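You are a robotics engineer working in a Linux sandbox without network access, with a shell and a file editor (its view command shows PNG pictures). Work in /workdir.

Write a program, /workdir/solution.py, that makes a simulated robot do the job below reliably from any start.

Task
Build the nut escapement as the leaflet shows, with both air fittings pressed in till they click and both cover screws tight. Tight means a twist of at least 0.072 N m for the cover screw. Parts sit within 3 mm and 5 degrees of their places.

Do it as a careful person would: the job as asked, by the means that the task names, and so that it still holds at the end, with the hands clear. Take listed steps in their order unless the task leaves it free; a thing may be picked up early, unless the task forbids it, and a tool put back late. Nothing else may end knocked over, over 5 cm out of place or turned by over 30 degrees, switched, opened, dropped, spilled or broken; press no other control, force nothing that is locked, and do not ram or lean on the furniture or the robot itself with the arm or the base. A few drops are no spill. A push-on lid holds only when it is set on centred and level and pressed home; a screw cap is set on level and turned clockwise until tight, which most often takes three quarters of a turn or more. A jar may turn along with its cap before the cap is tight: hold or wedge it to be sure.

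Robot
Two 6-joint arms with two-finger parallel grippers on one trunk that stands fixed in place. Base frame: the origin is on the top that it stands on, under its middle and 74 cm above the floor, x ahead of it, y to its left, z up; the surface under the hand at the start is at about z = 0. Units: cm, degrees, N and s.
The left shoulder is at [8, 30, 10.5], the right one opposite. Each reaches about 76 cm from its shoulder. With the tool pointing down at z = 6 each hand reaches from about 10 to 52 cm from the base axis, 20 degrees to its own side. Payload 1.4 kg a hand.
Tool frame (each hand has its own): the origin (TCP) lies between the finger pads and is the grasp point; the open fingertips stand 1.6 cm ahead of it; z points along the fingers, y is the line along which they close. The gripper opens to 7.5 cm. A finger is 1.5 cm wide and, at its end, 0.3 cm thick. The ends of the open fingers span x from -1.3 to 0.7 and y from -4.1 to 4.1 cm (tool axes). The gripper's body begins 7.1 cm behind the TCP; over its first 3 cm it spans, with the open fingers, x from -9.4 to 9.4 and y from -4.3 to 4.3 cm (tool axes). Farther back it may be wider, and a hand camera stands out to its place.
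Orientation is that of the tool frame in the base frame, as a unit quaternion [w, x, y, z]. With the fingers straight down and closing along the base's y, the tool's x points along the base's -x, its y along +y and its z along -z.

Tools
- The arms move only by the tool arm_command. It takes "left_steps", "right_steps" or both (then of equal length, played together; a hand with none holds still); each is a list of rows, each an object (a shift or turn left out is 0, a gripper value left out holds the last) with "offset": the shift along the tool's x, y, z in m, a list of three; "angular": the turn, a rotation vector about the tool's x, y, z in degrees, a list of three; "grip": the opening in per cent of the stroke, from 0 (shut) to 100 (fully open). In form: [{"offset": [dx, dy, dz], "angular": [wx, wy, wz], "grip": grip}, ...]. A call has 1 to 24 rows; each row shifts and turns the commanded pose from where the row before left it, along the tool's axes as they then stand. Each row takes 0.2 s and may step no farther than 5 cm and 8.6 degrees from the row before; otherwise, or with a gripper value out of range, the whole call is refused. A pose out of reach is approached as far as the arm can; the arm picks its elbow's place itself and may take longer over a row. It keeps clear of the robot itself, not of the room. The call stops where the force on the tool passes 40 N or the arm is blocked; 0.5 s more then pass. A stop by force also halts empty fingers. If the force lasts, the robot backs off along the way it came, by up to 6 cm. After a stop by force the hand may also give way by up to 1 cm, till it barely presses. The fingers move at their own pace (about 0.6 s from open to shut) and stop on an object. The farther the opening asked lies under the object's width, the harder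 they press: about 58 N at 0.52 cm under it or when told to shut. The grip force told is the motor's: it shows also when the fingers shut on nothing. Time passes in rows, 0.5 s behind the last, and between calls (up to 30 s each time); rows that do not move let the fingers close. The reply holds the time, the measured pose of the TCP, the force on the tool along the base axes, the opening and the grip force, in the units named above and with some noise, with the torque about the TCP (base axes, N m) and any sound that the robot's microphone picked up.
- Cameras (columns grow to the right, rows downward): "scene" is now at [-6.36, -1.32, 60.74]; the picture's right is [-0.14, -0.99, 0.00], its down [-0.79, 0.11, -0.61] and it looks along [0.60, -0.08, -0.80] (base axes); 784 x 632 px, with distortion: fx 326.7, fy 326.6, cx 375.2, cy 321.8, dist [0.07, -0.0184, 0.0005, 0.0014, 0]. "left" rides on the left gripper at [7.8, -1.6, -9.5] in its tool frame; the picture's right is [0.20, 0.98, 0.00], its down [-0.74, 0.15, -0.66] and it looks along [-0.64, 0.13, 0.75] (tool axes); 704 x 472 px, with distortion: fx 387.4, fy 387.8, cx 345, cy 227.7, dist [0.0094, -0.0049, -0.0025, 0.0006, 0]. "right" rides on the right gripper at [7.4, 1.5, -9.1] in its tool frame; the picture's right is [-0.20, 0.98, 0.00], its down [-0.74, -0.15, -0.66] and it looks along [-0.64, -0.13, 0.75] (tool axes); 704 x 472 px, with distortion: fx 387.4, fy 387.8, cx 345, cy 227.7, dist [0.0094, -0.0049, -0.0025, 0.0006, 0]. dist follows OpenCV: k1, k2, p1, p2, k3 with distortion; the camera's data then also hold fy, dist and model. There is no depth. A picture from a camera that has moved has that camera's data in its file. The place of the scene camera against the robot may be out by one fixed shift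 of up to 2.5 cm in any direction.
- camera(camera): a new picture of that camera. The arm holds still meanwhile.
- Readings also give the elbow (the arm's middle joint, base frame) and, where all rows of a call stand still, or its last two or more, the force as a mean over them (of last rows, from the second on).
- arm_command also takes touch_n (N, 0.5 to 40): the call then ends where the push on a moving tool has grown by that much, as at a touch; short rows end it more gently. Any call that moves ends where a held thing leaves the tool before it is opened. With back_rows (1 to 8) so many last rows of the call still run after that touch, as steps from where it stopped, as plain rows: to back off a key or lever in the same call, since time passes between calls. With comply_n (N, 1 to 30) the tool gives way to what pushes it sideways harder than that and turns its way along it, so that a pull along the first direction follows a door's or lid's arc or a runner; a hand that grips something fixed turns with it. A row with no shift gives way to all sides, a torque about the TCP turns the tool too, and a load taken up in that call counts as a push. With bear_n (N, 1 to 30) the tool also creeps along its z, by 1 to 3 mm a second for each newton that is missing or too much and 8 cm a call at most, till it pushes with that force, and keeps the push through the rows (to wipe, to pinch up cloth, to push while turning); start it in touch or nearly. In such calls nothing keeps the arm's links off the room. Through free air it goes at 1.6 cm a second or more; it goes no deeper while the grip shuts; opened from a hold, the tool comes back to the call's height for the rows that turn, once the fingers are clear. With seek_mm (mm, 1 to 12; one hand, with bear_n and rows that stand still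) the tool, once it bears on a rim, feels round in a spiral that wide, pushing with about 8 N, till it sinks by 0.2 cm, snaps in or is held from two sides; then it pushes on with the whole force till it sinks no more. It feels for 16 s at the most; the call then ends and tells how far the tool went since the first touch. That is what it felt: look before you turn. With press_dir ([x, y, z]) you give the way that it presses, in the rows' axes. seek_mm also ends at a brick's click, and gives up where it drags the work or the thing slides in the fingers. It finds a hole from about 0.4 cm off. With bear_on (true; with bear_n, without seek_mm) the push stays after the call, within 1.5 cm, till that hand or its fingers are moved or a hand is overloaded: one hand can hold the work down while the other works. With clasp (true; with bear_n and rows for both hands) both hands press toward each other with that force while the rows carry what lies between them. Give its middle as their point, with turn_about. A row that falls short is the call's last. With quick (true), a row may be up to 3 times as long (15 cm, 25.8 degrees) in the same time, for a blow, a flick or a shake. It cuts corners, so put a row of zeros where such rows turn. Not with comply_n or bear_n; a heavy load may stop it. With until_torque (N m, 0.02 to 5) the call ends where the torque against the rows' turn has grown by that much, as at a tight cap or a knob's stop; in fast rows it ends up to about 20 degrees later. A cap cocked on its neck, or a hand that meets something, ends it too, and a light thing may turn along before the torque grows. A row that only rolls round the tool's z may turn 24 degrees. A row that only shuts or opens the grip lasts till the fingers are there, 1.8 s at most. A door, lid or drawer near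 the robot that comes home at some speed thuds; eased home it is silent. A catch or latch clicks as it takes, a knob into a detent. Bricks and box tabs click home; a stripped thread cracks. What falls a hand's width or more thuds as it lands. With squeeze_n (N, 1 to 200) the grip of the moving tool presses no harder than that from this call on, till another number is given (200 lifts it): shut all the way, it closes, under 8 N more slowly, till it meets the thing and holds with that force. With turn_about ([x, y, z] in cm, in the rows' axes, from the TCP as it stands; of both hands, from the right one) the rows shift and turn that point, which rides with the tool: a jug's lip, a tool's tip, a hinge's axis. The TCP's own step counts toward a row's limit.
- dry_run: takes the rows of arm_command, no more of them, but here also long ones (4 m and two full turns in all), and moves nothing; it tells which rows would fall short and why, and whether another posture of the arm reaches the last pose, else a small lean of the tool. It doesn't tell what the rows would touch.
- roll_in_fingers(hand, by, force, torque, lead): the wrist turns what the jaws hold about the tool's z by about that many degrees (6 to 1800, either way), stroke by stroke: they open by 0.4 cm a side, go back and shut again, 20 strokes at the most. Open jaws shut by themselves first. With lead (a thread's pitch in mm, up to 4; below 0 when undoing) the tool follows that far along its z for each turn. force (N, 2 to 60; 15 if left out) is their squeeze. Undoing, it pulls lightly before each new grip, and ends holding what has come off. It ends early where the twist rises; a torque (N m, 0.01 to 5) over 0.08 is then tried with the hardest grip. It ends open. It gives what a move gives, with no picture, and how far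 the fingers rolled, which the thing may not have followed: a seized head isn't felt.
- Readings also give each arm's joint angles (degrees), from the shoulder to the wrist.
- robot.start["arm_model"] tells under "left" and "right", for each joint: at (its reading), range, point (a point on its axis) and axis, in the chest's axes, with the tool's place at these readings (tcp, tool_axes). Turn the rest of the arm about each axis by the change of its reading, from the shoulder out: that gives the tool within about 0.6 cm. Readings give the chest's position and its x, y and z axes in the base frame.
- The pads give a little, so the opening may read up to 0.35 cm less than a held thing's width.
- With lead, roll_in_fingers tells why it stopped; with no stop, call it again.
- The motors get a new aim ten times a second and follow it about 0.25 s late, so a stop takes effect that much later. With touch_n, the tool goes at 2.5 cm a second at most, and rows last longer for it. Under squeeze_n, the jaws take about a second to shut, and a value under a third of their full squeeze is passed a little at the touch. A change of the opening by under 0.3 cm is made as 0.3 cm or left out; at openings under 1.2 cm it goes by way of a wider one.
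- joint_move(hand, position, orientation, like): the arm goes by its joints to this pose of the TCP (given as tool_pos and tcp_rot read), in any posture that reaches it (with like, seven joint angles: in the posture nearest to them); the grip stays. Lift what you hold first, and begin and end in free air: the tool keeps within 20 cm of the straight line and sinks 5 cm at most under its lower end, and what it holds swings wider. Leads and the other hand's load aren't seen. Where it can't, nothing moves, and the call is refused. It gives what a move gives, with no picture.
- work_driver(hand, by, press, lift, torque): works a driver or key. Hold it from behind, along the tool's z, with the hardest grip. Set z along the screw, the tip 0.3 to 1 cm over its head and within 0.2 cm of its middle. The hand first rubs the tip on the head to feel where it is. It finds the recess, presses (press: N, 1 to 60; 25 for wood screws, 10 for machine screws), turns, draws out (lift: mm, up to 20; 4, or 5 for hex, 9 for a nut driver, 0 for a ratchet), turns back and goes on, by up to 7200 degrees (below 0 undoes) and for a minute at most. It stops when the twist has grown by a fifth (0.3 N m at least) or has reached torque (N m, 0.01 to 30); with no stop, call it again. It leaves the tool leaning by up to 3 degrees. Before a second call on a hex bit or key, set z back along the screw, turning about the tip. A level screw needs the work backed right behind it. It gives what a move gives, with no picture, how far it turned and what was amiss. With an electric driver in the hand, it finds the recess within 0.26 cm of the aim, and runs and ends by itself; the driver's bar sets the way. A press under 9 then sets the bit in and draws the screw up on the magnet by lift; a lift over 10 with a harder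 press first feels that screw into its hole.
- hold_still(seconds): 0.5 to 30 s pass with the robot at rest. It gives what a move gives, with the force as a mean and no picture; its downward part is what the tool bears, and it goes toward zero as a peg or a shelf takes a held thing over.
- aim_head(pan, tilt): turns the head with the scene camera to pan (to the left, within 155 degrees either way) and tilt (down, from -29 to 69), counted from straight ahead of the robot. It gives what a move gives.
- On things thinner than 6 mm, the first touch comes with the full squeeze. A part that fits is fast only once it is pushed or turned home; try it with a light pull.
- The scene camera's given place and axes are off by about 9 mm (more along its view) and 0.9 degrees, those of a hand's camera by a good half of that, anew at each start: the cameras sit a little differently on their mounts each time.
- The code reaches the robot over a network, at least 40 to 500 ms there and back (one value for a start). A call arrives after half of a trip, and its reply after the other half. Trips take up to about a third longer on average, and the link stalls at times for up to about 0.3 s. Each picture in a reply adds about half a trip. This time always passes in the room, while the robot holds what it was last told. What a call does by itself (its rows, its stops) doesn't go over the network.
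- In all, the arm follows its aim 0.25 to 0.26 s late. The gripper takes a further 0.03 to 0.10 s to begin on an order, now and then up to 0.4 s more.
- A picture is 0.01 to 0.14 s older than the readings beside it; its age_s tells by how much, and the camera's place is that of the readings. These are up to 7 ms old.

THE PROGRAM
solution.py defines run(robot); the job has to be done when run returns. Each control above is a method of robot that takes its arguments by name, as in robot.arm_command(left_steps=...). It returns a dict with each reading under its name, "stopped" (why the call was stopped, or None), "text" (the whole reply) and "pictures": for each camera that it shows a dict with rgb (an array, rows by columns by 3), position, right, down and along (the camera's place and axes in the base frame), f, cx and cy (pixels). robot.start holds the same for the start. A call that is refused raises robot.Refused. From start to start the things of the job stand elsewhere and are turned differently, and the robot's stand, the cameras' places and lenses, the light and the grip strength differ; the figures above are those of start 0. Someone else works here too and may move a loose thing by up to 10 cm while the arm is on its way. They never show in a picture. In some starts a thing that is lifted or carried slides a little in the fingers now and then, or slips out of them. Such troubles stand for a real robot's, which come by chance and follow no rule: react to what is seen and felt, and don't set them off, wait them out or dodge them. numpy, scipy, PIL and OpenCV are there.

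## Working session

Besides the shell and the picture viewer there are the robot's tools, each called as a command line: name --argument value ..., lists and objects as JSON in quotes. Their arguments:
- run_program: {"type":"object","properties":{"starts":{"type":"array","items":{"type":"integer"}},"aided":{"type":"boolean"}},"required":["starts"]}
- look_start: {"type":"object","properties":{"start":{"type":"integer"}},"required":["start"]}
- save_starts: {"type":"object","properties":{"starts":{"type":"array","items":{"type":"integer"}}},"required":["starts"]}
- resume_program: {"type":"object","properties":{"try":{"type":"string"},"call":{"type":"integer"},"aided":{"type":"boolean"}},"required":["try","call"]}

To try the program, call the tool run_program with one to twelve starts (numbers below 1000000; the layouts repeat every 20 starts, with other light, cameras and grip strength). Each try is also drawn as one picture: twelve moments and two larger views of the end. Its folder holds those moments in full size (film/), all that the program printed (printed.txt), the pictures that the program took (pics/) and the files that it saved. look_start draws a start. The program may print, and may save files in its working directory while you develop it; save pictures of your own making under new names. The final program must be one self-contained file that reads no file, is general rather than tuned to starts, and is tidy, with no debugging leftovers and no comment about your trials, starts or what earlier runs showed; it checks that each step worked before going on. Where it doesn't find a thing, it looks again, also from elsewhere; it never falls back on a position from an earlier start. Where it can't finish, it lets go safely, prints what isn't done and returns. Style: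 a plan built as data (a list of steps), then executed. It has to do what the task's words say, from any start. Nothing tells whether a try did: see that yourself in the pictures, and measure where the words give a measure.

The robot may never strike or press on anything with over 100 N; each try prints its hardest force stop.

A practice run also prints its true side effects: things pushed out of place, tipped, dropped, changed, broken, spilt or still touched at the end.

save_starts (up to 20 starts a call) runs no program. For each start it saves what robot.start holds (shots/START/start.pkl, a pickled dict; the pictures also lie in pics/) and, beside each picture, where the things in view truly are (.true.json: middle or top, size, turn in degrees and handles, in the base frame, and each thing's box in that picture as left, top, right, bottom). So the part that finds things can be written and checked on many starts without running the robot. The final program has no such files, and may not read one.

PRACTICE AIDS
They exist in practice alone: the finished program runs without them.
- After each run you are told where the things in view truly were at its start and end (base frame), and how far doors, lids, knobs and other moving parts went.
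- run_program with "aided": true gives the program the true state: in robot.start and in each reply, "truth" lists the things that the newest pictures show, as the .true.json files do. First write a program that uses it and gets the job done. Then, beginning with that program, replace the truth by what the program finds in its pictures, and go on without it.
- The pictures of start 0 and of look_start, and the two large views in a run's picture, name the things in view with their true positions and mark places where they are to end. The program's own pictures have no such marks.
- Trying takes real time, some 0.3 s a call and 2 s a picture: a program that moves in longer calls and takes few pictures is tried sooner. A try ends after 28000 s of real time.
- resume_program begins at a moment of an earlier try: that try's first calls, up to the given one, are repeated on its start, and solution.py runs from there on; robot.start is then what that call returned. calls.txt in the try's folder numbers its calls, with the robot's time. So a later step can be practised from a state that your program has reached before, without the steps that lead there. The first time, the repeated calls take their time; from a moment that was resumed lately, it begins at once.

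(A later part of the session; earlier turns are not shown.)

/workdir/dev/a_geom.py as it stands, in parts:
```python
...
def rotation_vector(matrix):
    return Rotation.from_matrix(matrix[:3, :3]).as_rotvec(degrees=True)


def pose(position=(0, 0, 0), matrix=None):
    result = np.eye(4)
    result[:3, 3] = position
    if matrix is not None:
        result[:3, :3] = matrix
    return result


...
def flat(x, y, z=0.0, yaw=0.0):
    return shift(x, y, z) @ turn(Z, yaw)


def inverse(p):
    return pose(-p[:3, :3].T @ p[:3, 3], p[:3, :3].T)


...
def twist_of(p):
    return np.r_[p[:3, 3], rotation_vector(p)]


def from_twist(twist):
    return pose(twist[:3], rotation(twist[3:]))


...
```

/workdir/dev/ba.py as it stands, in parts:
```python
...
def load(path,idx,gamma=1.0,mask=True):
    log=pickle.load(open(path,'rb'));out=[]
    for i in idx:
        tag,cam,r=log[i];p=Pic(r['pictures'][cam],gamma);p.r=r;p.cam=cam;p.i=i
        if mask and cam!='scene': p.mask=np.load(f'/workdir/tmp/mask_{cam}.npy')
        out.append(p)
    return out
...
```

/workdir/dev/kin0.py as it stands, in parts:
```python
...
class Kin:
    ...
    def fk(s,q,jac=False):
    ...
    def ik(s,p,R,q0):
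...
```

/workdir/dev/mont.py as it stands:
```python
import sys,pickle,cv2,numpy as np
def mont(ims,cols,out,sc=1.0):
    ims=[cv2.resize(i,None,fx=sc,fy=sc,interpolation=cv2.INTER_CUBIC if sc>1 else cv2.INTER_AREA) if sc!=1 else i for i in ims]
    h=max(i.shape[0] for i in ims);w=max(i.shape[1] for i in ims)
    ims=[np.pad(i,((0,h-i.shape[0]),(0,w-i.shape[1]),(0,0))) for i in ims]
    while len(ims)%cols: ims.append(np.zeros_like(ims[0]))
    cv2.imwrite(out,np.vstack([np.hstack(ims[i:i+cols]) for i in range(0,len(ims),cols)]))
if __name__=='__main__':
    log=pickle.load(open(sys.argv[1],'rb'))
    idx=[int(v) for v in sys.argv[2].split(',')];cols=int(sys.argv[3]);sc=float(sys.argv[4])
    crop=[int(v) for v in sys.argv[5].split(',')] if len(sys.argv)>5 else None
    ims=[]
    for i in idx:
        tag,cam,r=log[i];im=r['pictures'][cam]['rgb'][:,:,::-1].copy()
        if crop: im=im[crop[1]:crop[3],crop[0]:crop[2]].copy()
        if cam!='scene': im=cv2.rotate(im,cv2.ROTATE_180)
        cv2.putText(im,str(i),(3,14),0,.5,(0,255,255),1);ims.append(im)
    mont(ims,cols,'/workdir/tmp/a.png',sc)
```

View /workdir/start0/pics/000_scene.png

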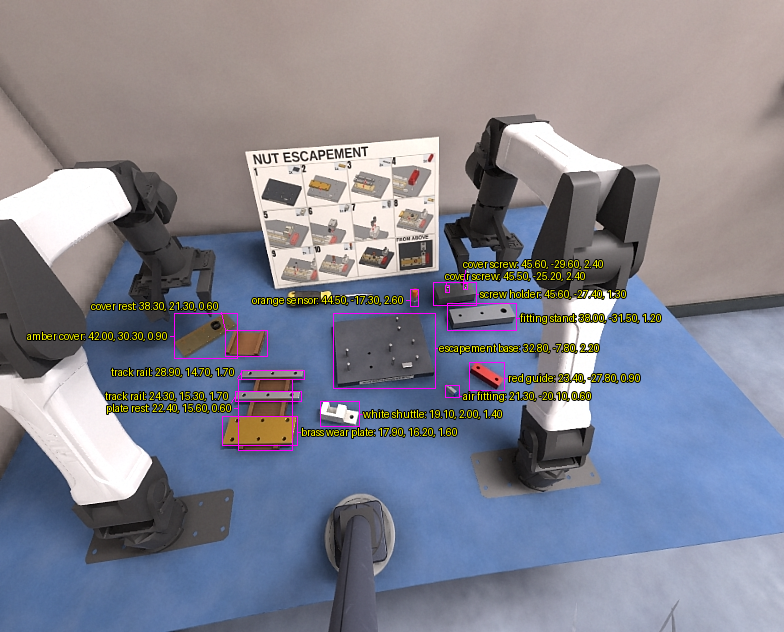

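View /workdir/tmp/a.png

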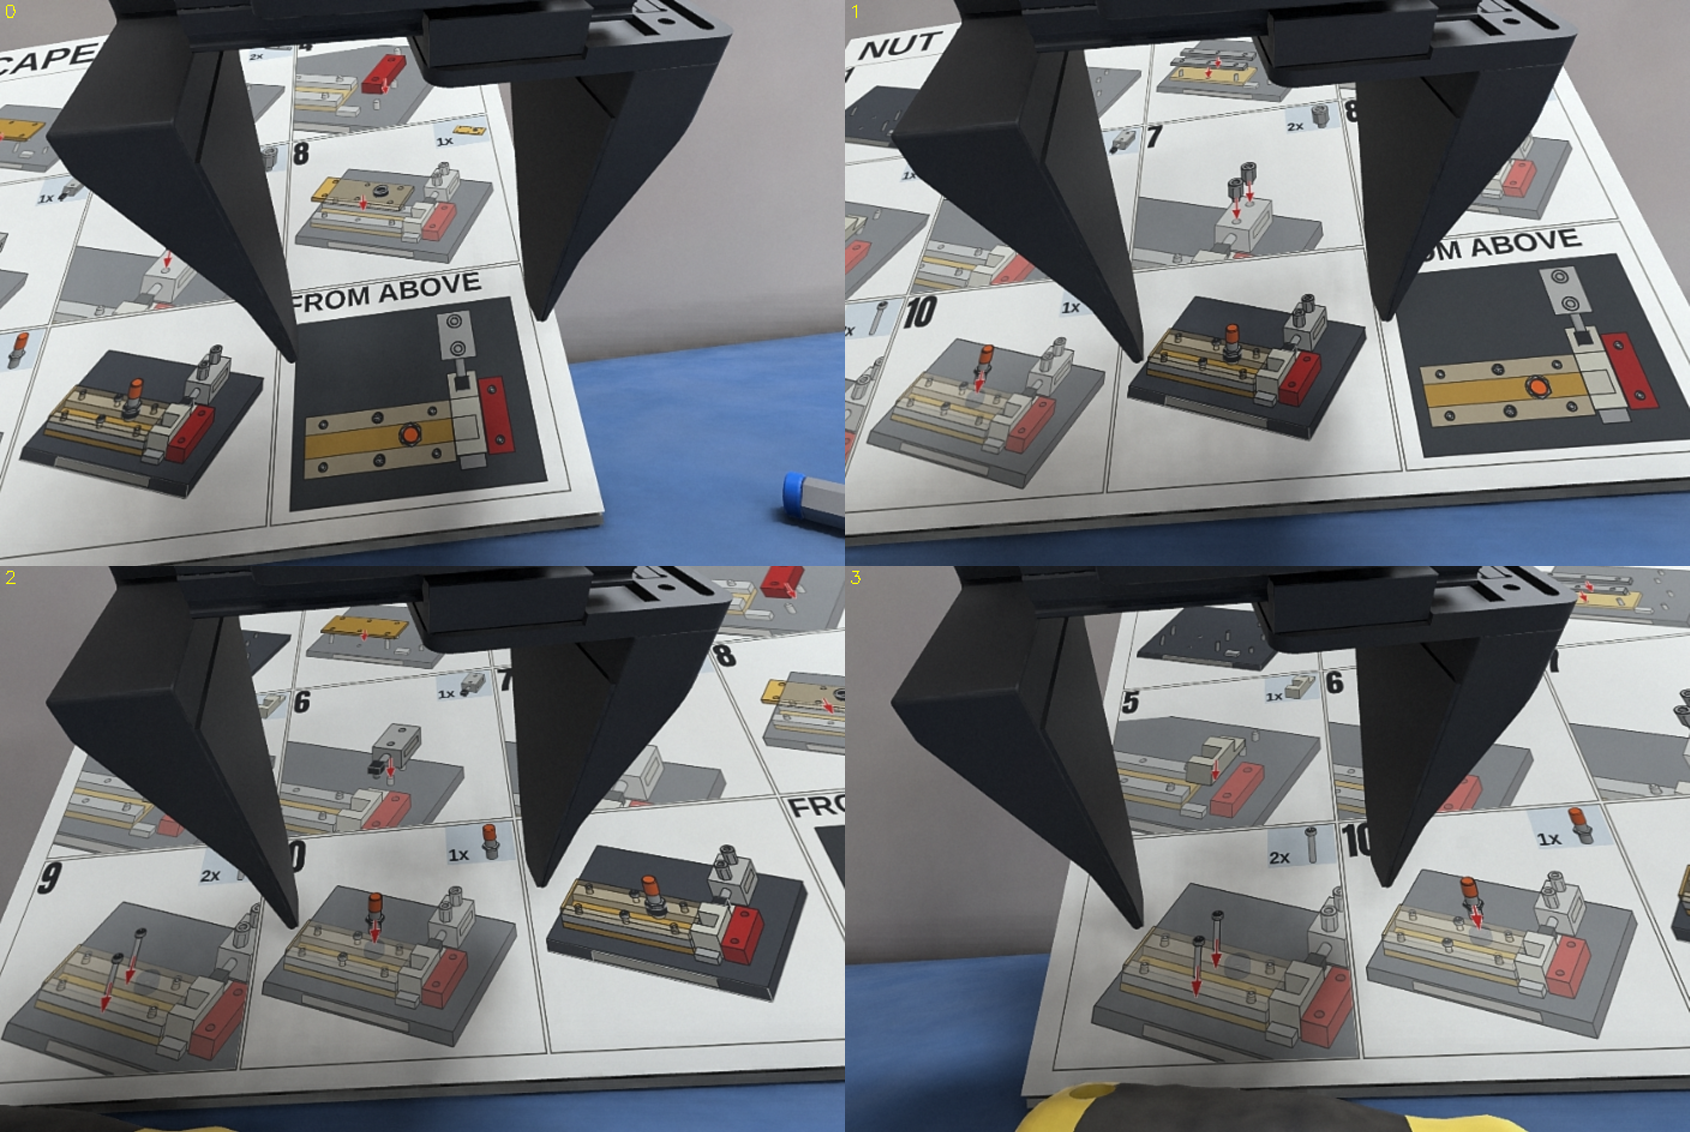

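```bash
cd /workdir/dev; cat > t6.py <<'E'
from a_geom import *
import pickle, kin0
np.set_printoptions(suppress=True,linewidth=220,precision=2)
data=pickle.load(open('../tmp/kin.pkl','rb'))
for (s,arm),D in data.items():
    st=pickle.load(open(f'../shots/{s}/start.pkl','rb'));k=kin0.Kin(st,arm)
    print(s,arm)
    for o in D:
        p,R,J,_=k.fk(o['q'],True)
        e=np.r_[o['true'][:3,3]-o['rd'][:3,3],np.radians(rotation_vector(o['true'][:3,:3]@o['rd'][:3,:3].T))]
        dq=np.degrees(np.linalg.solve(J,e))
        qc,_=k.ik(o['cmd'][:3,3],o['cmd'][:3,:3],o['q']);qr,_=k.ik(o['rd'][:3,3],o['rd'][:3,:3],o['q'])
        if s==3 or (s==15 and arm=='right'): print(o['i'],o['q'],'dq',dq,'cmd-rd',qc-qr,'sd',np.sqrt(np.diag(o['cov']))[[0,2,3,5]].round(2))
E
python3 t6.py
```

```text
3 right
0 [ 67.9 -11.3 112.6  49.2  96.4  75.4] dq [0.19 0.7  0.25 0.55 2.5  1.87] cmd-rd [ 0.24 -0.85  0.75 -0.71  0.66  0.42] sd [0.01 0.02 0.11 0.1 ]
1 [ 59.9 -10.1 112.6  49.5 111.9 -90.1] dq [ 0.36  0.18  0.7  -0.37  1.78  1.81] cmd-rd [-0.38  0.59 -0.71  0.6   0.72 -0.75] sd [0.02 0.03 0.17 0.08]
2 [53.9 10.9 80.3 82.8 84.7 -7.2] dq [ 0.74  0.15  0.54 -0.08  2.8   2.52] cmd-rd [-0.46  0.66 -0.83  0.36 -0.71  0.37] sd [0.02 0.03 0.14 0.07]
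3 [ 47.6 -22.1 129.1  32.2  82.1  98.8] dq [ 0.27  0.88 -0.25  0.9   2.06  1.6 ] cmd-rd [-0.42 -0.99  1.23 -1.16 -0.74  0.77] sd [0.01 0.02 0.13 0.08]
4 [ 56.4   0.3 103.1  56.8  89.1 -19.6] dq [ 0.38  0.01  0.92 -0.41  2.69  2.58] cmd-rd [ 0.41  0.73 -1.02  0.51  0.5  -0.59] sd [0.01 0.02 0.09 0.06]
5 [46.9 22.4 86.4 65.6 72.4 37. ] dq [ 0.53  0.74 -0.52  0.86  2.93  2.44] cmd-rd [-0.07  0.92 -1.16  0.56 -0.54  0.82] sd [0.01 0.02 0.1  0.07]
6 [  26.5  -23.5  137.9   28.8   64.9 -107. ] dq [ 0.45  0.24  0.6  -0.39  1.79  2.25] cmd-rd [-0.48 -0.68  0.89 -0.92 -0.84 -0.54] sd [0.03 0.01 0.09 0.08]
7 [41.7 22.9 79.  69.8 81.2 80.9] dq [ 0.03  0.77 -0.62  0.98  2.28  2.12] cmd-rd [ 0.33  0.79 -0.82  0.3   0.39  0.59] sd [0.01 0.02 0.14 0.07]
8 [ 62.2 -33.1 140.4  34.4 108.9 -99.2] dq [-0.16  0.08  1.15 -0.9   1.65  1.56] cmd-rd [ 0.51 -0.57  0.85 -0.69  0.79 -0.53] sd [0.03 0.02 0.12 0.07]
9 [ 47.1  -7.4 120.3  44.3  79.4 -50.8] dq [ 0.52 -0.14  1.01 -0.63  2.54  2.12] cmd-rd [-0.35  0.48 -1.02  0.57 -0.53  0.56] sd [0.02 0.01 0.08 0.06]
10 [ 64.9  -9.6 120.   43.8 105.   97.5] dq [-0.14  0.73  0.15  0.48  2.02  1.69] cmd-rd [ 0.37 -1.05  0.94 -0.89  0.56  0.37] sd [0.01 0.02 0.09 0.08]
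11 [ 54.9 -16.  120.7  45.7  98.8 -21. ] dq [ 0.79  0.32  0.76 -0.48  2.74  2.38] cmd-rd [-0.29 -0.67  0.79  0.57 -0.4  -0.76] sd [0.02 0.02 0.09 0.07]
12 [42.4 14.9 98.3 41.4 81.3 60.5] dq [ 0.48  0.8  -0.64  1.15  2.59  2.  ] cmd-rd [-0.23  0.83 -1.37 -0.51 -0.63  0.62] sd [0.01 0.01 0.11 0.06]
13 [ 63.9  32.1  74.   80.4 112.2 -36.3] dq [ 0.28  0.44  0.39 -0.35  2.36  2.45] cmd-rd [ 0.01  0.85 -0.69  0.61  0.76 -0.56] sd [0.01 0.01 0.13 0.05]
14 [ 49.6   1.3 109.5  48.2  99.9  36.9] dq [0.64 0.6  0.13 0.25 2.81 2.29] cmd-rd [-0.24 -0.74  0.75 -0.67 -0.5   0.53] sd [0.01 0.01 0.07 0.05]
15 [ 43.7   0.2 109.5  48.7  71.6  70.6] dq [ 0.53  0.92 -0.46  1.01  2.61  2.06] cmd-rd [-0.33 -1.03 -0.36  0.57 -0.8   0.6 ] sd [0.01 0.02 0.11 0.06]
16 [ 62.1   0.3  93.4  69.4  95.4 109.7] dq [0.08 0.66 0.04 0.72 2.02 2.13] cmd-rd [ 0.04 -0.16 -0.87  0.52  0.38  0.6 ] sd [0.01 0.02 0.13 0.08]
17 [ 44.9  20.   85.7  78.6  78.7 -78.4] dq [ 0.53 -0.04  0.52 -0.54  2.41  2.68] cmd-rd [-0.42  0.89 -0.94  0.41 -0.77 -0.84] sd [0.01 0.01 0.09 0.06]
18 [55.8  9.1 97.1 55.2 95.1 54.1] dq [ 0.13  0.79 -0.1   0.63  2.39  2.06] cmd-rd [ 0.42 -1.26  0.98 -0.76  0.62  0.58] sd [0.01 0.01 0.08 0.07]
19 [ 57.  -11.3 134.5  15.6  97.2 -99.5] dq [-0.29  0.5   0.67 -0.49  1.38  1.61] cmd-rd [ 0.53 -0.89  0.75 -0.55  0.86 -0.57] sd [0.01 0.01 0.11 0.06]
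20 [49.9 29.5 73.7 68.2 90.3 -1.4] dq [ 0.57  0.55 -0.09  0.36  2.76  2.4 ] cmd-rd [-0.33  1.23 -1.18  0.59 -0.46  0.7 ] sd [0.01 0.01 0.08 0.05]
21 [50.  29.6 73.6 68.2 90.3 -0.9] dq [ 0.4   0.64 -0.22  0.44  2.81  2.41] cmd-rd [ 0.06  1.26 -1.19  0.62 -0.33  0.82] sd [0.01 0.01 0.08 0.05]
22 [50.2 29.6 73.5 68.2 90.4 -0.3] dq [ 0.2   0.58 -0.15  0.43  2.74  2.3 ] cmd-rd [ 0.38  1.16 -1.04  0.57 -0.32  0.64] sd [0.01 0.01 0.08 0.05]
23 [50.2 29.6 73.5 68.2 90.3 -0.3] dq [ 0.23  0.57 -0.13  0.4   2.75  2.33] cmd-rd [ 0.11  1.12 -0.96  0.52 -0.36  0.37] sd [0.01 0.01 0.08 0.05]
24 [50.1 29.6 73.5 68.2 90.3 -0.3] dq [ 0.39  0.58 -0.12  0.35  2.75  2.37] cmd-rd [ 0.    1.11 -0.91  0.48 -0.38  0.15] sd [0.01 0.01 0.08 0.05]
25 [50.  29.6 73.4 68.2 90.3 -0.4] dq [ 0.51  0.57 -0.1   0.32  2.76  2.43] cmd-rd [-0.15  1.09 -0.87  0.46 -0.41 -0.05] sd [0.01 0.01 0.08 0.05]
26 [49.9 29.7 73.4 68.2 90.3 -0.4] dq [ 0.57  0.58 -0.12  0.32  2.77  2.52] cmd-rd [-0.35  1.07 -0.85  0.45 -0.43 -0.24] sd [0.01 0.01 0.08 0.05]
27 [49.9 30.6 72.3 68.6 90.3 -0.4] dq [ 0.57  0.6  -0.21  0.44  2.81  2.52] cmd-rd [-0.31  1.22 -1.41  0.76 -0.38 -0.21] sd [0.01 0.01 0.08 0.05]
28 [49.8 31.6 70.7 69.1 90.3 -0.4] dq [ 0.61  0.51 -0.02  0.29  2.81  2.46] cmd-rd [-0.25  1.18 -1.18  0.58 -0.38 -0.25] sd [0.01 0.01 0.08 0.05]
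29 [49.8 31.6 70.6 69.1 90.3 -0.4] dq [ 0.59  0.6  -0.13  0.39  2.76  2.47] cmd-rd [-0.25  0.73 -0.46  0.41 -0.43 -0.25] sd [0.01 0.01 0.08 0.05]
30 [49.8 31.5 70.6 69.1 90.3 -0.4] dq [ 0.58  0.64 -0.17  0.41  2.76  2.48] cmd-rd [-0.25  0.23  0.34  0.11 -0.43 -0.24] sd [0.01 0.01 0.08 0.05]
31 [49.8 31.5 70.8 69.1 90.3 -0.4] dq [ 0.53  0.67 -0.21  0.41  2.69  2.44] cmd-rd [-0.28 -0.22  0.89 -0.13 -0.49 -0.27] sd [0.01 0.01 0.08 0.05]
32 [49.8 31.5 71.6 69.1 90.3 -0.4] dq [ 0.57  0.86 -0.42  0.53  2.78  2.43] cmd-rd [-0.23 -0.57  0.68 -0.31 -0.4  -0.28] sd [0.01 0.01 0.08 0.05]
33 [49.7 31.5 71.6 69.2 90.3 -0.4] dq [ 0.56  0.73 -0.21  0.3   2.73  2.45] cmd-rd [-0.23 -0.65 -0.08  0.39 -0.46 -0.28] sd [0.01 0.01 0.08 0.05]
34 [49.7 31.4 71.6 70.1 90.3 -0.5] dq [ 0.59  0.73 -0.2   0.41  2.78  2.51] cmd-rd [-0.16 -0.62 -0.99  0.54 -0.37 -0.22] sd [0.01 0.01 0.08 0.05]
35 [49.7 31.4 71.5 70.  90.3 -0.5] dq [ 0.6   0.63 -0.06  0.3   2.81  2.51] cmd-rd [-0.15 -0.69 -0.38  0.   -0.37 -0.21] sd [0.01 0.01 0.08 0.05]
36 [49.7 31.4 71.5 70.  90.3 -0.5] dq [ 0.6   0.58 -0.01  0.26  2.81  2.53] cmd-rd [-0.13 -0.74  0.15 -0.48 -0.37 -0.19] sd [0.01 0.01 0.08 0.05]
37 [49.7 31.4 71.6 69.6 90.3 -0.5] dq [ 0.57  0.73 -0.22  0.46  2.79  2.41] cmd-rd [-0.14 -0.59  0.41 -0.37 -0.36 -0.3 ] sd [0.01 0.01 0.08 0.05]
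38 [49.7 31.4 71.9 69.1 90.3 -0.5] dq [ 0.57  0.64 -0.1   0.33  2.82  2.4 ] cmd-rd [-0.14 -0.68  0.64 -0.5  -0.36 -0.3 ] sd [0.01 0.01 0.08 0.05]
3 left
0 [ 17.5 -24.9 130.6  49.5  68.8 -70.5] dq [-0.43 -0.21  0.53 -0.18 -0.81 -0.04] cmd-rd [ 0.31 -0.57  0.83 -0.95 -0.96 -0.97] sd [0.05 0.02 0.1  0.08]
1 [35.8  9.2 91.1 79.  73.1 42. ] dq [-0.33  0.65 -0.45  0.62 -0.21  0.05] cmd-rd [ 0.37  0.8  -0.92  0.56  0.45  0.68] sd [0.01 0.02 0.15 0.07]
2 [ 47.1  -6.4 113.9  54.6  87.9 -67.8] dq [-0.28  0.12  0.63 -0.03 -0.51 -0.1 ] cmd-rd [ 0.5  -0.98  0.77 -0.78  0.54 -0.74] sd [0.02 0.02 0.1  0.05]
3 [ 47.2  36.4  60.7  82.8  90.3 -61.4] dq [-0.48 -0.43  1.68 -1.06 -0.56 -0.01] cmd-rd [ 0.23  0.85 -0.42  0.26  0.51  0.47] sd [0.02 0.02 0.19 0.11]
4 [ 70.5  16.1  87.5  82.3 110.6  97.2] dq [-0.89  1.13 -0.1   0.66 -0.84 -0.18] cmd-rd [ 0.38 -1.43  1.01 -0.95  0.56  0.52] sd [0.01 0.02 0.09 0.08]
5 [ 38.9   4.4  98.   66.3  82.6 -82.9] dq [-0.01  0.05  0.5   0.04 -0.49 -0.  ] cmd-rd [-0.34 -1.1   0.7  -0.75 -0.56 -0.52] sd [0.02 0.02 0.13 0.07]
6 [ 14.1  -5.2 110.1  65.9  62.2 -99.8] dq [-0.25  0.12  0.03  0.19 -0.97  0.  ] cmd-rd [-0.27 -0.87  0.81  0.34 -0.88 -0.57] sd [0.03 0.02 0.11 0.08]
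7 [ 83.2   3.7 105.2  59.5 124.5 104.7] dq [-0.5   1.11  0.33  0.75 -0.41 -0.16] cmd-rd [ 0.37  0.94 -1.11 -0.54  1.06  0.99] sd [0.01 0.02 0.09 0.1 ]
8 [ 38.  -25.9 135.9  38.1  76.9  25.3] dq [-0.1   0.53  0.13  0.32 -0.28 -0.42] cmd-rd [-0.35 -0.52  0.82 -1.01 -0.57 -0.36] sd [0.02 0.02 0.08 0.1 ]
9 [41.8 12.8 90.4 67.7 79.  33.6] dq [-0.31  0.5  -0.02  0.49 -0.08  0.  ] cmd-rd [ 0.48  0.9  -1.2   0.78  0.55  0.79] sd [0.01 0.02 0.1  0.07]
10 [ 40.8  29.2  71.8  71.9  79.7 -77.7] dq [-0.12 -0.    0.77 -0.24 -0.63 -0.07] cmd-rd [-0.38  1.27 -1.42  0.9   0.43 -0.44] sd [0.01 0.01 0.11 0.09]
11 [ 60.6  26.5  70.9  81.4 114.1 -28.6] dq [-0.08  0.4   0.77 -0.19 -0.47 -0.15] cmd-rd [-0.08 -1.13  0.13  0.51  0.74  0.61] sd [0.02 0.03 0.22 0.1 ]
12 [ 57.8 -18.3 124.1  46.7 105.8  61.4] dq [-0.03  0.72  0.19  0.49 -0.28 -0.56] cmd-rd [-0.39 -0.8   0.81 -0.93 -0.47  0.64] sd [0.01 0.01 0.08 0.08]
13 [ 29.7 -18.4 136.7  22.5  80.4  79.7] dq [-0.36  0.75 -0.5   1.12 -0.74 -0.73] cmd-rd [-0.29  0.06  0.76 -0.95 -0.72  0.67] sd [0.01 0.02 0.14 0.07]
14 [ 41.4 -28.2 137.6  26.6  74.7  79.7] dq [-0.49  0.75 -0.21  0.9  -0.39 -0.91] cmd-rd [ 0.36 -0.46  1.    0.87 -0.84  0.33] sd [0.01 0.02 0.11 0.08]
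15 [ 28.8 -24.7 137.8  26.6  63.4  51.4] dq [-0.01  0.66 -0.31  0.78 -0.27 -0.59] cmd-rd [-0.47  0.65  0.51  0.56 -0.97 -0.57] sd [0.02 0.02 0.09 0.08]
16 [ 59.7 -20.1 132.   41.8 105.8 -14.6] dq [-0.34  0.22  0.84 -0.35 -0.35 -0.5 ] cmd-rd [ 0.15  0.45 -1.21  0.96  0.57 -0.89] sd [0.03 0.02 0.08 0.07]
17 [50.3  2.5 94.3 61.8 91.1 90. ] dq [-0.11  0.42  0.2   0.66 -0.4  -0.34] cmd-rd [-0.39  0.96 -1.16  0.77 -0.54  0.69] sd [0.01 0.03 0.14 0.07]
18 [ 50.8  -8.  118.7  47.5  95.9 -75. ] dq [-0.38  0.13  0.7  -0.12 -0.71 -0.41] cmd-rd [ 0.11 -0.87  0.74 -0.87  0.7  -0.58] sd [0.02 0.02 0.11 0.05]
19 [ 49.1  18.   82.7  69.6 102.  105.1] dq [-0.18  0.68 -0.03  0.73 -0.58 -0.24] cmd-rd [-0.35  1.   -1.01  0.74  0.85  0.92] sd [0.01 0.02 0.11 0.06]
20 [45.5 22.1 83.1 66.  90.3 -0.4] dq [-0.03  0.32  0.42  0.04 -0.1  -0.01] cmd-rd [-0.42  0.94  0.83 -0.95 -0.44 -0.5 ] sd [0.01 0.01 0.08 0.05]
21 [44.9 22.1 83.1 66.  90.3 -0.9] dq [-0.05  0.25  0.41  0.02 -0.17 -0.11] cmd-rd [-0.46  0.84  0.82 -0.99 -0.51 -0.69] sd [0.01 0.01 0.08 0.05]
22 [44.4 22.1 83.2 66.  90.2 -1.5] dq [-0.03  0.22  0.5  -0.02 -0.18 -0.16] cmd-rd [-0.47  0.85  0.78 -0.96 -0.5  -0.7 ] sd [0.01 0.01 0.08 0.05]
23 [44.4 22.2 83.2 66.  90.2 -1.5] dq [-0.04  0.26  0.48 -0.01 -0.17 -0.14] cmd-rd [-0.17  0.86  0.74 -0.93 -0.46 -0.41] sd [0.01 0.01 0.08 0.05]
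24 [44.5 22.2 83.2 66.  90.2 -1.4] dq [-0.15  0.33  0.38  0.08 -0.19 -0.22] cmd-rd [ 0.03  0.87  0.68 -0.88 -0.43 -0.17] sd [0.01 0.01 0.08 0.05]
25 [44.6 22.2 83.3 66.  90.2 -1.4] dq [-0.34  0.19  0.58 -0.06 -0.18 -0.2 ] cmd-rd [ 0.15  0.71  0.87 -1.01 -0.36  0.16] sd [0.01 0.01 0.08 0.05]
26 [44.7 22.2 83.3 66.  90.2 -1.4] dq [-0.41  0.21  0.58 -0.04 -0.19 -0.28] cmd-rd [ 0.35  0.71  0.82 -0.97 -0.33  0.36] sd [0.01 0.01 0.08 0.05]
27 [44.7 22.9 83.2 66.  90.2 -1.4] dq [-0.36  0.34  0.36  0.13 -0.18 -0.27] cmd-rd [ 0.37  1.04 -0.66 -0.44 -0.33  0.38] sd [0.01 0.01 0.08 0.05]
28 [44.7 23.9 82.1 66.  90.2 -1.4] dq [-0.42  0.38  0.37  0.09 -0.25 -0.33] cmd-rd [ 0.31  0.97 -0.82 -0.1  -0.38  0.32] sd [0.01 0.01 0.08 0.05]
29 [44.8 23.9 82.  66.  90.2 -1.4] dq [-0.41  0.37  0.35  0.13 -0.25 -0.34] cmd-rd [ 0.29  0.45 -0.1  -0.3  -0.39  0.3 ] sd [0.01 0.01 0.08 0.05]
30 [44.8 23.9 82.1 66.  90.2 -1.4] dq [-0.4   0.31  0.49 -0.02 -0.27 -0.33] cmd-rd [ 0.28 -0.01  0.59 -0.52 -0.39  0.3 ] sd [0.01 0.01 0.08 0.05]
31 [44.8 23.9 82.1 66.  90.2 -1.3] dq [-0.4   0.28  0.52 -0.05 -0.21 -0.25] cmd-rd [ 0.25 -0.55  1.33 -0.83 -0.34  0.36] sd [0.01 0.01 0.08 0.05]
32 [44.8 23.9 82.9 66.  90.2 -1.3] dq [-0.38  0.47  0.33  0.1  -0.1  -0.23] cmd-rd [ 0.25 -0.79  1.   -0.84 -0.24  0.36] sd [0.01 0.01 0.08 0.05]
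33 [44.8 23.9 82.9 66.  90.2 -1.4] dq [-0.37  0.47  0.34  0.07 -0.12 -0.26] cmd-rd [ 0.24 -0.82  0.15  0.04 -0.24  0.35] sd [0.01 0.01 0.08 0.05]
34 [44.8 23.8 82.8 66.3 90.2 -1.4] dq [-0.35  0.38  0.43  0.01 -0.15 -0.23] cmd-rd [ 0.26 -0.92 -0.61  0.64 -0.26  0.37] sd [0.01 0.01 0.08 0.05]
35 [44.8 23.8 82.8 66.2 90.2 -1.4] dq [-0.35  0.33  0.5  -0.05 -0.15 -0.23] cmd-rd [ 0.24 -0.93 -0.08  0.13 -0.26  0.35] sd [0.01 0.01 0.08 0.05]
36 [44.9 23.8 82.8 66.2 90.2 -1.3] dq [-0.37  0.4   0.38  0.09 -0.2  -0.26] cmd-rd [ 0.21 -0.83  0.23 -0.18 -0.31  0.32] sd [0.01 0.01 0.08 0.05]
37 [44.9 23.8 82.8 66.2 90.1 -1.3] dq [-0.39  0.43  0.34  0.12 -0.22 -0.3 ] cmd-rd [ 0.18 -0.79  0.63 -0.62 -0.31  0.29] sd [0.01 0.01 0.08 0.05]
38 [44.9 23.8 83.  66.  90.1 -1.3] dq [-0.38  0.41  0.35  0.07 -0.2  -0.29] cmd-rd [ 0.16 -0.77  0.95 -0.95 -0.31  0.27] sd [0.01 0.01 0.08 0.05]
15 right
0 [ 68.  -11.2 113.   49.5  96.5  75.3] dq [-0.22  0.28 -0.41 -0.27  0.69 -2.87] cmd-rd [ 0.07 -0.98  0.28 -0.93  0.53  0.61] sd [0.01 0.03 0.12 0.12]
1 [ 60.  -10.1 113.   49.3 111.8 -90.1] dq [ 2.28 -0.11  0.38 -0.78  3.05 -1.23] cmd-rd [-0.38  0.57 -1.1   0.97  0.87 -0.65] sd [0.02 0.03 0.18 0.08]
2 [53.9 10.8 80.3 82.3 84.6 -7.1] dq [ 2.26 -0.28  0.54 -1.44  3.35 -1.02] cmd-rd [-0.43  0.89 -1.06  0.92 -0.58  0.36] sd [0.02 0.02 0.13 0.07]
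3 [ 47.5 -22.3 129.2  32.5  82.   99. ] dq [ 2.41 -0.15  0.15 -0.6   3.95 -1.5 ] cmd-rd [-0.39 -0.75  1.08 -1.26 -0.66  0.61] sd [0.01 0.02 0.13 0.08]
4 [ 56.5   0.4 103.   56.5  89.1 -19.6] dq [ 1.84 -0.41  0.8  -1.49  3.24 -1.25] cmd-rd [ 0.41  0.72 -1.04  0.91  0.49 -0.68] sd [0.01 0.02 0.09 0.06]
5 [47.  22.6 86.  65.5 72.6 37. ] dq [ 0.22  3.47 -4.25  2.99  0.58 -2.4 ] cmd-rd [-0.22  0.72 -0.89  0.54 -0.89  0.66] sd [0.01 0.02 0.14 0.08]
6 [  26.3  -23.8  138.2   28.7   64.6 -107. ] dq [ 2.07 -1.14  1.08 -1.54  3.11 -1.2 ] cmd-rd [-0.2  -0.42  0.57 -0.7  -0.39 -0.5 ] sd [0.03 0.02 0.1  0.08]
7 [41.7 23.  78.7 69.8 80.9 81. ] dq [ 1.22 -0.13  0.19 -0.79  2.77 -1.61] cmd-rd [ 0.36  0.91 -0.94  0.61  0.56  0.43] sd [0.01 0.02 0.14 0.06]
8 [ 62.7 -33.4 140.4  34.8 109.  -99.3] dq [ 2.5  -0.18  0.78 -1.31  3.68 -1.15] cmd-rd [ 0.13 -0.51  0.88 -1.11  0.7  -0.56] sd [0.03 0.03 0.13 0.07]
9 [ 47.1  -7.6 120.3  44.   79.2 -50.7] dq [ 2.29 -0.76  1.18 -2.06  3.5  -1.05] cmd-rd [-0.2   0.65 -0.98  0.79 -0.22  0.69] sd [0.02 0.01 0.08 0.06]
10 [ 64.9  -9.7 120.7  43.5 105.1  97.5] dq [ 1.77  0.34  0.04 -0.61  3.27 -1.47] cmd-rd [ 0.31 -0.93  0.24 -0.58  0.52  0.32] sd [0.01 0.01 0.09 0.08]
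11 [ 55.1 -15.9 120.7  45.5  98.9 -21.2] dq [ 2.3  -0.36  1.11 -2.02  3.31 -1.21] cmd-rd [-0.48 -0.84  0.83  0.77 -0.59 -0.73] sd [0.03 0.02 0.11 0.08]
12 [42.4 14.8 98.3 41.5 81.2 60.7] dq [ 1.76 -0.35  0.47 -0.92  3.51 -1.7 ] cmd-rd [-0.2   0.93 -1.29 -0.67 -0.49  0.5 ] sd [0.01 0.01 0.11 0.06]
13 [ 64.   32.1  74.   80.4 112.2 -36.3] dq [ 1.52  0.37 -0.21 -0.93  2.5  -1.4 ] cmd-rd [-0.01  0.93 -0.68  0.62  0.74 -0.55] sd [0.01 0.01 0.13 0.05]
14 [ 49.5   1.4 109.5  48.4  99.9  37. ] dq [ 1.98 -0.22  0.63 -1.2   3.35 -1.4 ] cmd-rd [-0.25 -0.81  0.71 -0.82 -0.61  0.39] sd [0.01 0.01 0.07 0.06]
15 [ 43.6   0.1 109.2  48.9  71.4  70.7] dq [ 1.46  1.1  -1.35  0.51  2.59 -1.55] cmd-rd [-0.3  -0.88 -0.18  0.39 -0.56  0.54] sd [0.01 0.02 0.18 0.07]
16 [ 62.   -0.4  93.1  69.3  95.2 109.6] dq [ 1.76  0.05  0.16 -0.73  3.   -1.35] cmd-rd [ 0.11  0.52 -0.63  0.63  0.59  0.64] sd [0.01 0.03 0.13 0.08]
17 [ 44.8  20.   85.7  78.4  78.2 -78.8] dq [ 1.86 -0.85  1.19 -2.16  2.79 -1.21] cmd-rd [-0.32  0.84 -0.9   0.59 -0.36 -0.39] sd [0.01 0.01 0.09 0.06]
18 [55.9  9.2 96.9 55.7 95.2 54.3] dq [ 0.5   1.25 -1.49  0.62  1.43 -2.03] cmd-rd [ 0.32 -1.22  0.99 -1.08  0.55  0.47] sd [0.01 0.01 0.11 0.08]
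19 [ 57.3 -11.6 134.7  16.   97.6 -99.6] dq [ 1.8   0.01  0.44 -1.11  3.28 -1.75] cmd-rd [ 0.38 -0.66  0.64 -0.79  0.61 -0.26] sd [0.01 0.02 0.12 0.06]
20 [49.8 29.6 73.6 67.9 90.4 -1.2] dq [ 1.78 -0.18  0.55 -1.33  3.28 -1.45] cmd-rd [-0.26  1.21 -1.13  0.82 -0.46  0.51] sd [0.01 0.01 0.08 0.05]
21 [50.  29.6 73.6 67.9 90.4 -0.6] dq [ 1.51 -0.24  0.62 -1.38  3.21 -1.4 ] cmd-rd [ 0.02  1.14 -1.02  0.78 -0.45  0.54] sd [0.01 0.01 0.08 0.05]
22 [50.2 29.6 73.5 67.9 90.4  0. ] dq [ 1.44 -0.17  0.51 -1.29  3.25 -1.49] cmd-rd [ 0.43  1.17 -1.07  0.84 -0.33  0.42] sd [0.01 0.01 0.08 0.05]
23 [50.2 29.6 73.5 67.9 90.4  0. ] dq [ 1.44 -0.05  0.31 -1.1   3.21 -1.34] cmd-rd [ 0.12  1.24 -1.18  0.98 -0.41  0.28] sd [0.01 0.01 0.08 0.05]
24 [50.1 29.7 73.4 68.  90.4 -0.1] dq [ 1.59 -0.16  0.49 -1.26  3.27 -1.36] cmd-rd [-0.    1.15 -1.02  0.81 -0.39 -0.  ] sd [0.01 0.01 0.08 0.05]
25 [50.  29.7 73.4 68.  90.4 -0.1] dq [ 1.73 -0.21  0.57 -1.31  3.29 -1.31] cmd-rd [-0.14  1.09 -0.9   0.76 -0.41 -0.24] sd [0.01 0.01 0.08 0.05]
26 [49.9 29.7 73.3 68.  90.4 -0.2] dq [ 1.81 -0.28  0.7  -1.4   3.27 -1.34] cmd-rd [-0.3   1.02 -0.75  0.68 -0.43 -0.4 ] sd [0.01 0.01 0.08 0.05]
27 [49.8 30.8 71.8 68.6 90.4 -0.3] dq [ 1.74 -0.3   0.72 -1.42  3.21 -1.43] cmd-rd [-0.34  0.96 -0.84  0.67 -0.5  -0.44] sd [0.01 0.01 0.08 0.05]
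28 [49.8 31.7 70.3 69.1 90.4 -0.3] dq [ 1.76 -0.14  0.43 -1.16  3.26 -1.41] cmd-rd [-0.3   1.16 -1.19  0.97 -0.43 -0.4 ] sd [0.01 0.01 0.09 0.05]
29 [49.8 31.7 70.3 69.1 90.4 -0.3] dq [ 1.76 -0.12  0.44 -1.2   3.27 -1.4 ] cmd-rd [-0.29  0.62 -0.3   0.62 -0.43 -0.39] sd [0.01 0.01 0.09 0.05]
30 [49.8 31.7 70.4 69.  90.4 -0.3] dq [ 1.76 -0.08  0.38 -1.15  3.25 -1.39] cmd-rd [-0.27  0.13  0.47  0.35 -0.43 -0.37] sd [0.01 0.01 0.09 0.05]
31 [49.8 31.7 71.2 69.  90.4 -0.3] dq [ 1.74 -0.06  0.47 -1.26  3.23 -1.42] cmd-rd [-0.27 -0.28  0.4   0.05 -0.46 -0.42] sd [0.01 0.01 0.08 0.05]
32 [49.8 31.6 71.8 69.  90.4 -0.3] dq [ 1.78  0.03  0.32 -1.16  3.27 -1.38] cmd-rd [-0.23 -0.71  0.39 -0.13 -0.42 -0.38] sd [0.01 0.01 0.08 0.05]
33 [49.7 31.6 71.8 69.1 90.4 -0.3] dq [ 1.78  0.    0.38 -1.22  3.26 -1.36] cmd-rd [-0.21 -0.69 -0.5   0.75 -0.42 -0.36] sd [0.01 0.01 0.08 0.05]
34 [49.7 31.6 71.6 69.8 90.4 -0.3] dq [ 1.77 -0.14  0.66 -1.43  3.17 -1.42] cmd-rd [-0.2  -0.83 -0.93  0.65 -0.49 -0.4 ] sd [0.01 0.01 0.08 0.05]
35 [49.7 31.6 71.6 69.8 90.4 -0.3] dq [ 1.79 -0.07  0.48 -1.2   3.25 -1.37] cmd-rd [-0.18 -0.78 -0.57  0.39 -0.43 -0.38] sd [0.01 0.01 0.08 0.05]
36 [49.7 31.6 71.6 69.8 90.4 -0.3] dq [ 1.78 -0.11  0.53 -1.24  3.24 -1.39] cmd-rd [-0.17 -0.81 -0.05 -0.11 -0.43 -0.37] sd [0.01 0.01 0.08 0.05]
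37 [49.7 31.6 71.6 69.8 90.3 -0.3] dq [ 1.77 -0.13  0.55 -1.25  3.24 -1.38] cmd-rd [-0.17 -0.82  0.42 -0.57 -0.43 -0.37] sd [0.01 0.01 0.08 0.05]
38 [49.8 31.5 71.8 69.4 90.3 -0.3] dq [ 1.7  -0.2   0.69 -1.44  3.17 -1.41] cmd-rd [-0.23 -0.86  0.85 -0.84 -0.48 -0.38] sd [0.01 0.01 0.08 0.05]
15 left
17 right
17 left
```

```bash
cd /workdir/dev; cat > t7.py <<'E'
from a_geom import *
import pickle, kin0
from scipy.optimize import least_squares
np.set_printoptions(suppress=True,linewidth=220,precision=2)
data=pickle.load(open('../tmp/kin.pkl','rb'))
Tw=flat(32.8,2.2,0,-90)
def grav(k,q):
    p,R,J,P=k.fk(q,True);A=J[3:].T
    ms=[((P[1]+P[2])/2,1.0,1),((P[2]+P[3])/2,1.0,2),(P[4],.5,3),(p+R@[-3,0,-10],.9,5)]
    return np.array([sum(np.cross(c-P[j],[0,0,-9.81*m])@A[j]/100 for c,m,l in ms if l>=j) for j in range(6)])
for (s,arm),D in data.items():
    st=pickle.load(open(f'../shots/{s}/start.pkl','rb'));k=kin0.Kin(st,arm)
    for o in D:
        o['qc'],_=k.ik(o['cmd'][:3,3],o['cmd'][:3,:3],o['q']);o['qr'],_=k.ik(o['rd'][:3,3],o['rd'][:3,:3],o['q']);o['g']=grav(k,o['qr'])
    D=[o for o in D if o['i']<=26]
    for name,sc in dict(off=[1,0,0,0,0],tool=[1,1,0,0,0],back=[1,1,1,0,0],sag=[1,1,1,1,0],base=[1,1,1,1,1]).items():
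        sig=np.r_[np.full(6,2.)*sc[0],np.array([.2,.2,.4,1,1,1])*sc[1],np.full(6,.4)*sc[2],np.full(6,.3)*sc[3],np.array([.3,.3,.3,.5,.5,.5])*sc[4]]
        def pred(x,o):
            x=x*sig
            p,R=k.fk(o['qr']+x[:6]-x[12:18]*np.clip((o['qc']-o['qr'])/.3,-1,1)+x[18:24]*o['g'])
            return Tw@from_twist(x[24:])@inverse(Tw)@pose(p,R)@from_twist(x[6:12])
        def err(x,o):
            Tp=o['Tct']@inverse(pred(x,o))@Tw
            return twist_of(inverse(o['T'])@Tp)
        def res(x):
            return np.concatenate([err(x,o)/np.array([.05,.05,.05,.2,.2,.15]) for o in D]+[x])
        r=least_squares(res,np.zeros(30),loss='soft_l1',max_nfev=12);x=r.x
        E=np.array([err(x,o) for o in D]);print(s,arm,name,'mad',1.48*np.median(np.abs(E),0))
        if name in('base','sag'): print('    ',*[(x*sig)[i:i+6] for i in range(0,30,6)])
print(D[0]['g'],D[5]['g'])
E
python3 t7.py
```

```text
3 right off mad [0.14 0.11 0.1  0.49 0.5  0.26]
3 right tool mad [0.14 0.1  0.07 0.18 0.18 0.22]
3 right back mad [0.05 0.03 0.05 0.15 0.14 0.19]
3 right sag mad [0.05 0.03 0.04 0.14 0.15 0.18]
     [ 0.12  0.53 -0.33  0.32  1.98  1.79] [-0.05  0.03  0.11  0.6  -0.09  0.29] [ 0.2   0.03 -0.01 -0.04  0.07  0.04] [-0.   -0.02  0.08  0.18  0.28 -0.04] [0. 0. 0. 0. 0. 0.]
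3 right base mad [0.03 0.03 0.02 0.11 0.11 0.11]
     [-0.    0.15  0.08  0.3   1.63  1.84] [-0.04  0.02 -0.02  0.5  -0.16  0.41] [ 0.19  0.05  0.01 -0.02  0.07  0.07] [-0.    0.01  0.07  0.07  0.02  0.  ] [-0.09  0.19 -0.04  0.4  -0.28  0.18]
3 left off mad [0.13 0.14 0.08 0.34 0.54 0.18]
3 left tool mad [0.12 0.12 0.07 0.19 0.1  0.17]
3 left back mad [0.04 0.05 0.04 0.17 0.17 0.18]
3 left sag mad [0.04 0.04 0.04 0.17 0.16 0.19]
     [-0.62  0.18 -0.23  0.29 -0.97 -0.41] [-0.05 -0.03  0.06 -0.61 -0.15  0.16] [0.2  0.08 0.07 0.07 0.02 0.01] [0.   0.03 0.1  0.07 0.03 0.11] [0. 0. 0. 0. 0. 0.]
3 left base mad [0.04 0.03 0.03 0.08 0.1  0.09]
     [-0.72  0.44  0.2   0.67 -1.51 -0.12] [-0.04 -0.02  0.02 -0.37 -0.15  0.06] [0.19 0.02 0.02 0.04 0.04 0.04] [ 0.    0.03 -0.04  0.3   0.42 -0.03] [-0.03  0.28  0.03  0.98  0.34 -0.32]
15 right off mad [0.14 0.1  0.05 0.65 0.3  0.15]
15 right tool mad [0.08 0.1  0.03 0.39 0.15 0.2 ]
15 right back mad [0.05 0.04 0.04 0.4  0.16 0.21]
15 right sag mad [0.05 0.04 0.04 0.45 0.23 0.22]
     [ 1.37 -0.46  0.18 -1.29  2.59 -1.42] [-0.05  0.01  0.01  0.36 -0.06 -0.32] [ 0.22  0.08  0.02 -0.01  0.17 -0.  ] [-0.    0.04  0.07  0.19 -0.01 -0.05] [0. 0. 0. 0. 0. 0.]
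15 right base mad [0.03 0.04 0.02 0.18 0.11 0.11]
     [ 1.07 -0.22  0.04 -1.09  2.33 -1.69] [-0.04 -0.02 -0.03  0.27 -0.12 -0.38] [0.2  0.07 0.02 0.02 0.11 0.01] [-0.    0.03  0.06  0.04 -0.   -0.  ] [-0.05 -0.08 -0.03  0.36 -0.18 -0.13]
15 left off mad [0.26 0.22 0.36 0.38 0.66 0.2 ]
15 left tool mad [0.19 0.14 0.37 0.2  0.2  0.18]
15 left back mad [0.18 0.11 0.2  0.32 0.35 0.09]
15 left sag mad [0.16 0.09 0.07 0.31 0.58 0.12]
     [-0.06  3.33 -1.76  2.81  3.37  0.32] [-0.17  0.05  0.37 -0.59  0.17 -0.18] [ 0.19  0.05  0.    0.05 -0.12  0.01] [ 0.   -0.23 -0.07  0.03 -0.09 -0.01] [0. 0. 0. 0. 0. 0.]
15 left base mad [0.04 0.05 0.01 0.11 0.23 0.08]
     [-0.01  0.5  -0.28  2.07  3.09  0.83] [-0.07 -0.01  0.24 -0.55 -0.   -0.19] [0.19 0.05 0.02 0.05 0.02 0.03] [ 0.   -0.05  0.12  0.06 -0.1  -0.01] [ 0.46  0.75  0.12  0.21  0.5  -0.4 ]
17 right off mad [0.26 0.21 0.48 0.38 0.49 0.29]
17 right tool mad [0.26 0.12 0.3  0.39 0.17 0.3 ]
17 right back mad [0.13 0.09 0.16 0.66 0.66 0.2 ]
17 right sag mad [0.12 0.11 0.06 0.66 0.62 0.22]
     [ 2.32 -3.18  4.46 -5.05  2.45  2.02] [ 0.09  0.13 -0.43  0.41 -0.44  0.15] [0.22 0.02 0.02 0.   0.33 0.09] [ 0.    0.21 -0.26  0.34 -0.09  0.05] [0. 0. 0. 0. 0. 0.]
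17 right base mad [0.03 0.03 0.02 0.07 0.07 0.07]
     [ 1.27 -0.35  0.06 -3.47  1.66  0.46] [ 0.01  0.02 -0.22  0.26 -0.27  0.07] [0.17 0.03 0.03 0.05 0.11 0.05] [ 0.    0.08 -0.    0.12  0.01  0.01] [ 0.26 -0.84 -0.03  0.91 -0.18 -0.85]
17 left off mad [0.16 0.16 0.12 0.37 0.41 0.17]
17 left tool mad [0.12 0.11 0.12 0.16 0.16 0.14]
17 left back mad [0.08 0.03 0.06 0.1  0.15 0.1 ]
17 left sag mad [0.05 0.04 0.04 0.17 0.15 0.11]
     [ 0.51  0.52 -2.38  0.47  2.12  0.16] [-0.07 -0.03  0.21 -0.55 -0.06  0.01] [0.2  0.07 0.05 0.08 0.03 0.05] [ 0.   -0.02  0.36 -0.1   0.16  0.04] [0. 0. 0. 0. 0. 0.]
17 left base mad [0.04 0.02 0.02 0.1  0.12 0.07]
     [ 0.44 -0.58  0.31  0.13  1.81  0.27] [-0.02 -0.02  0.   -0.41 -0.11 -0.03] [0.19 0.04 0.03 0.05 0.06 0.06] [ 0.    0.03  0.04  0.2   0.44 -0.04] [ 0.23  0.39 -0.13  0.35  0.39 -0.11]
[0.   2.39 5.51 0.81 0.09 0.04] [ 0.    5.77  5.2   0.5  -0.05  0.02]
```

```bash
cd /workdir; python3 dev/mont.py runs/004_start0/log.pkl 34,36,38,40,42,44,47,50,54,56,58,60,62,64,66,68,70,72,74,78 5 1.25 215,10,475,270; python3 -c "
import json
for t in json.load(open('shots/0/pics/000_scene.true.json')): print(t)
" | cut -c1-400
```

```text
time_s
things
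```

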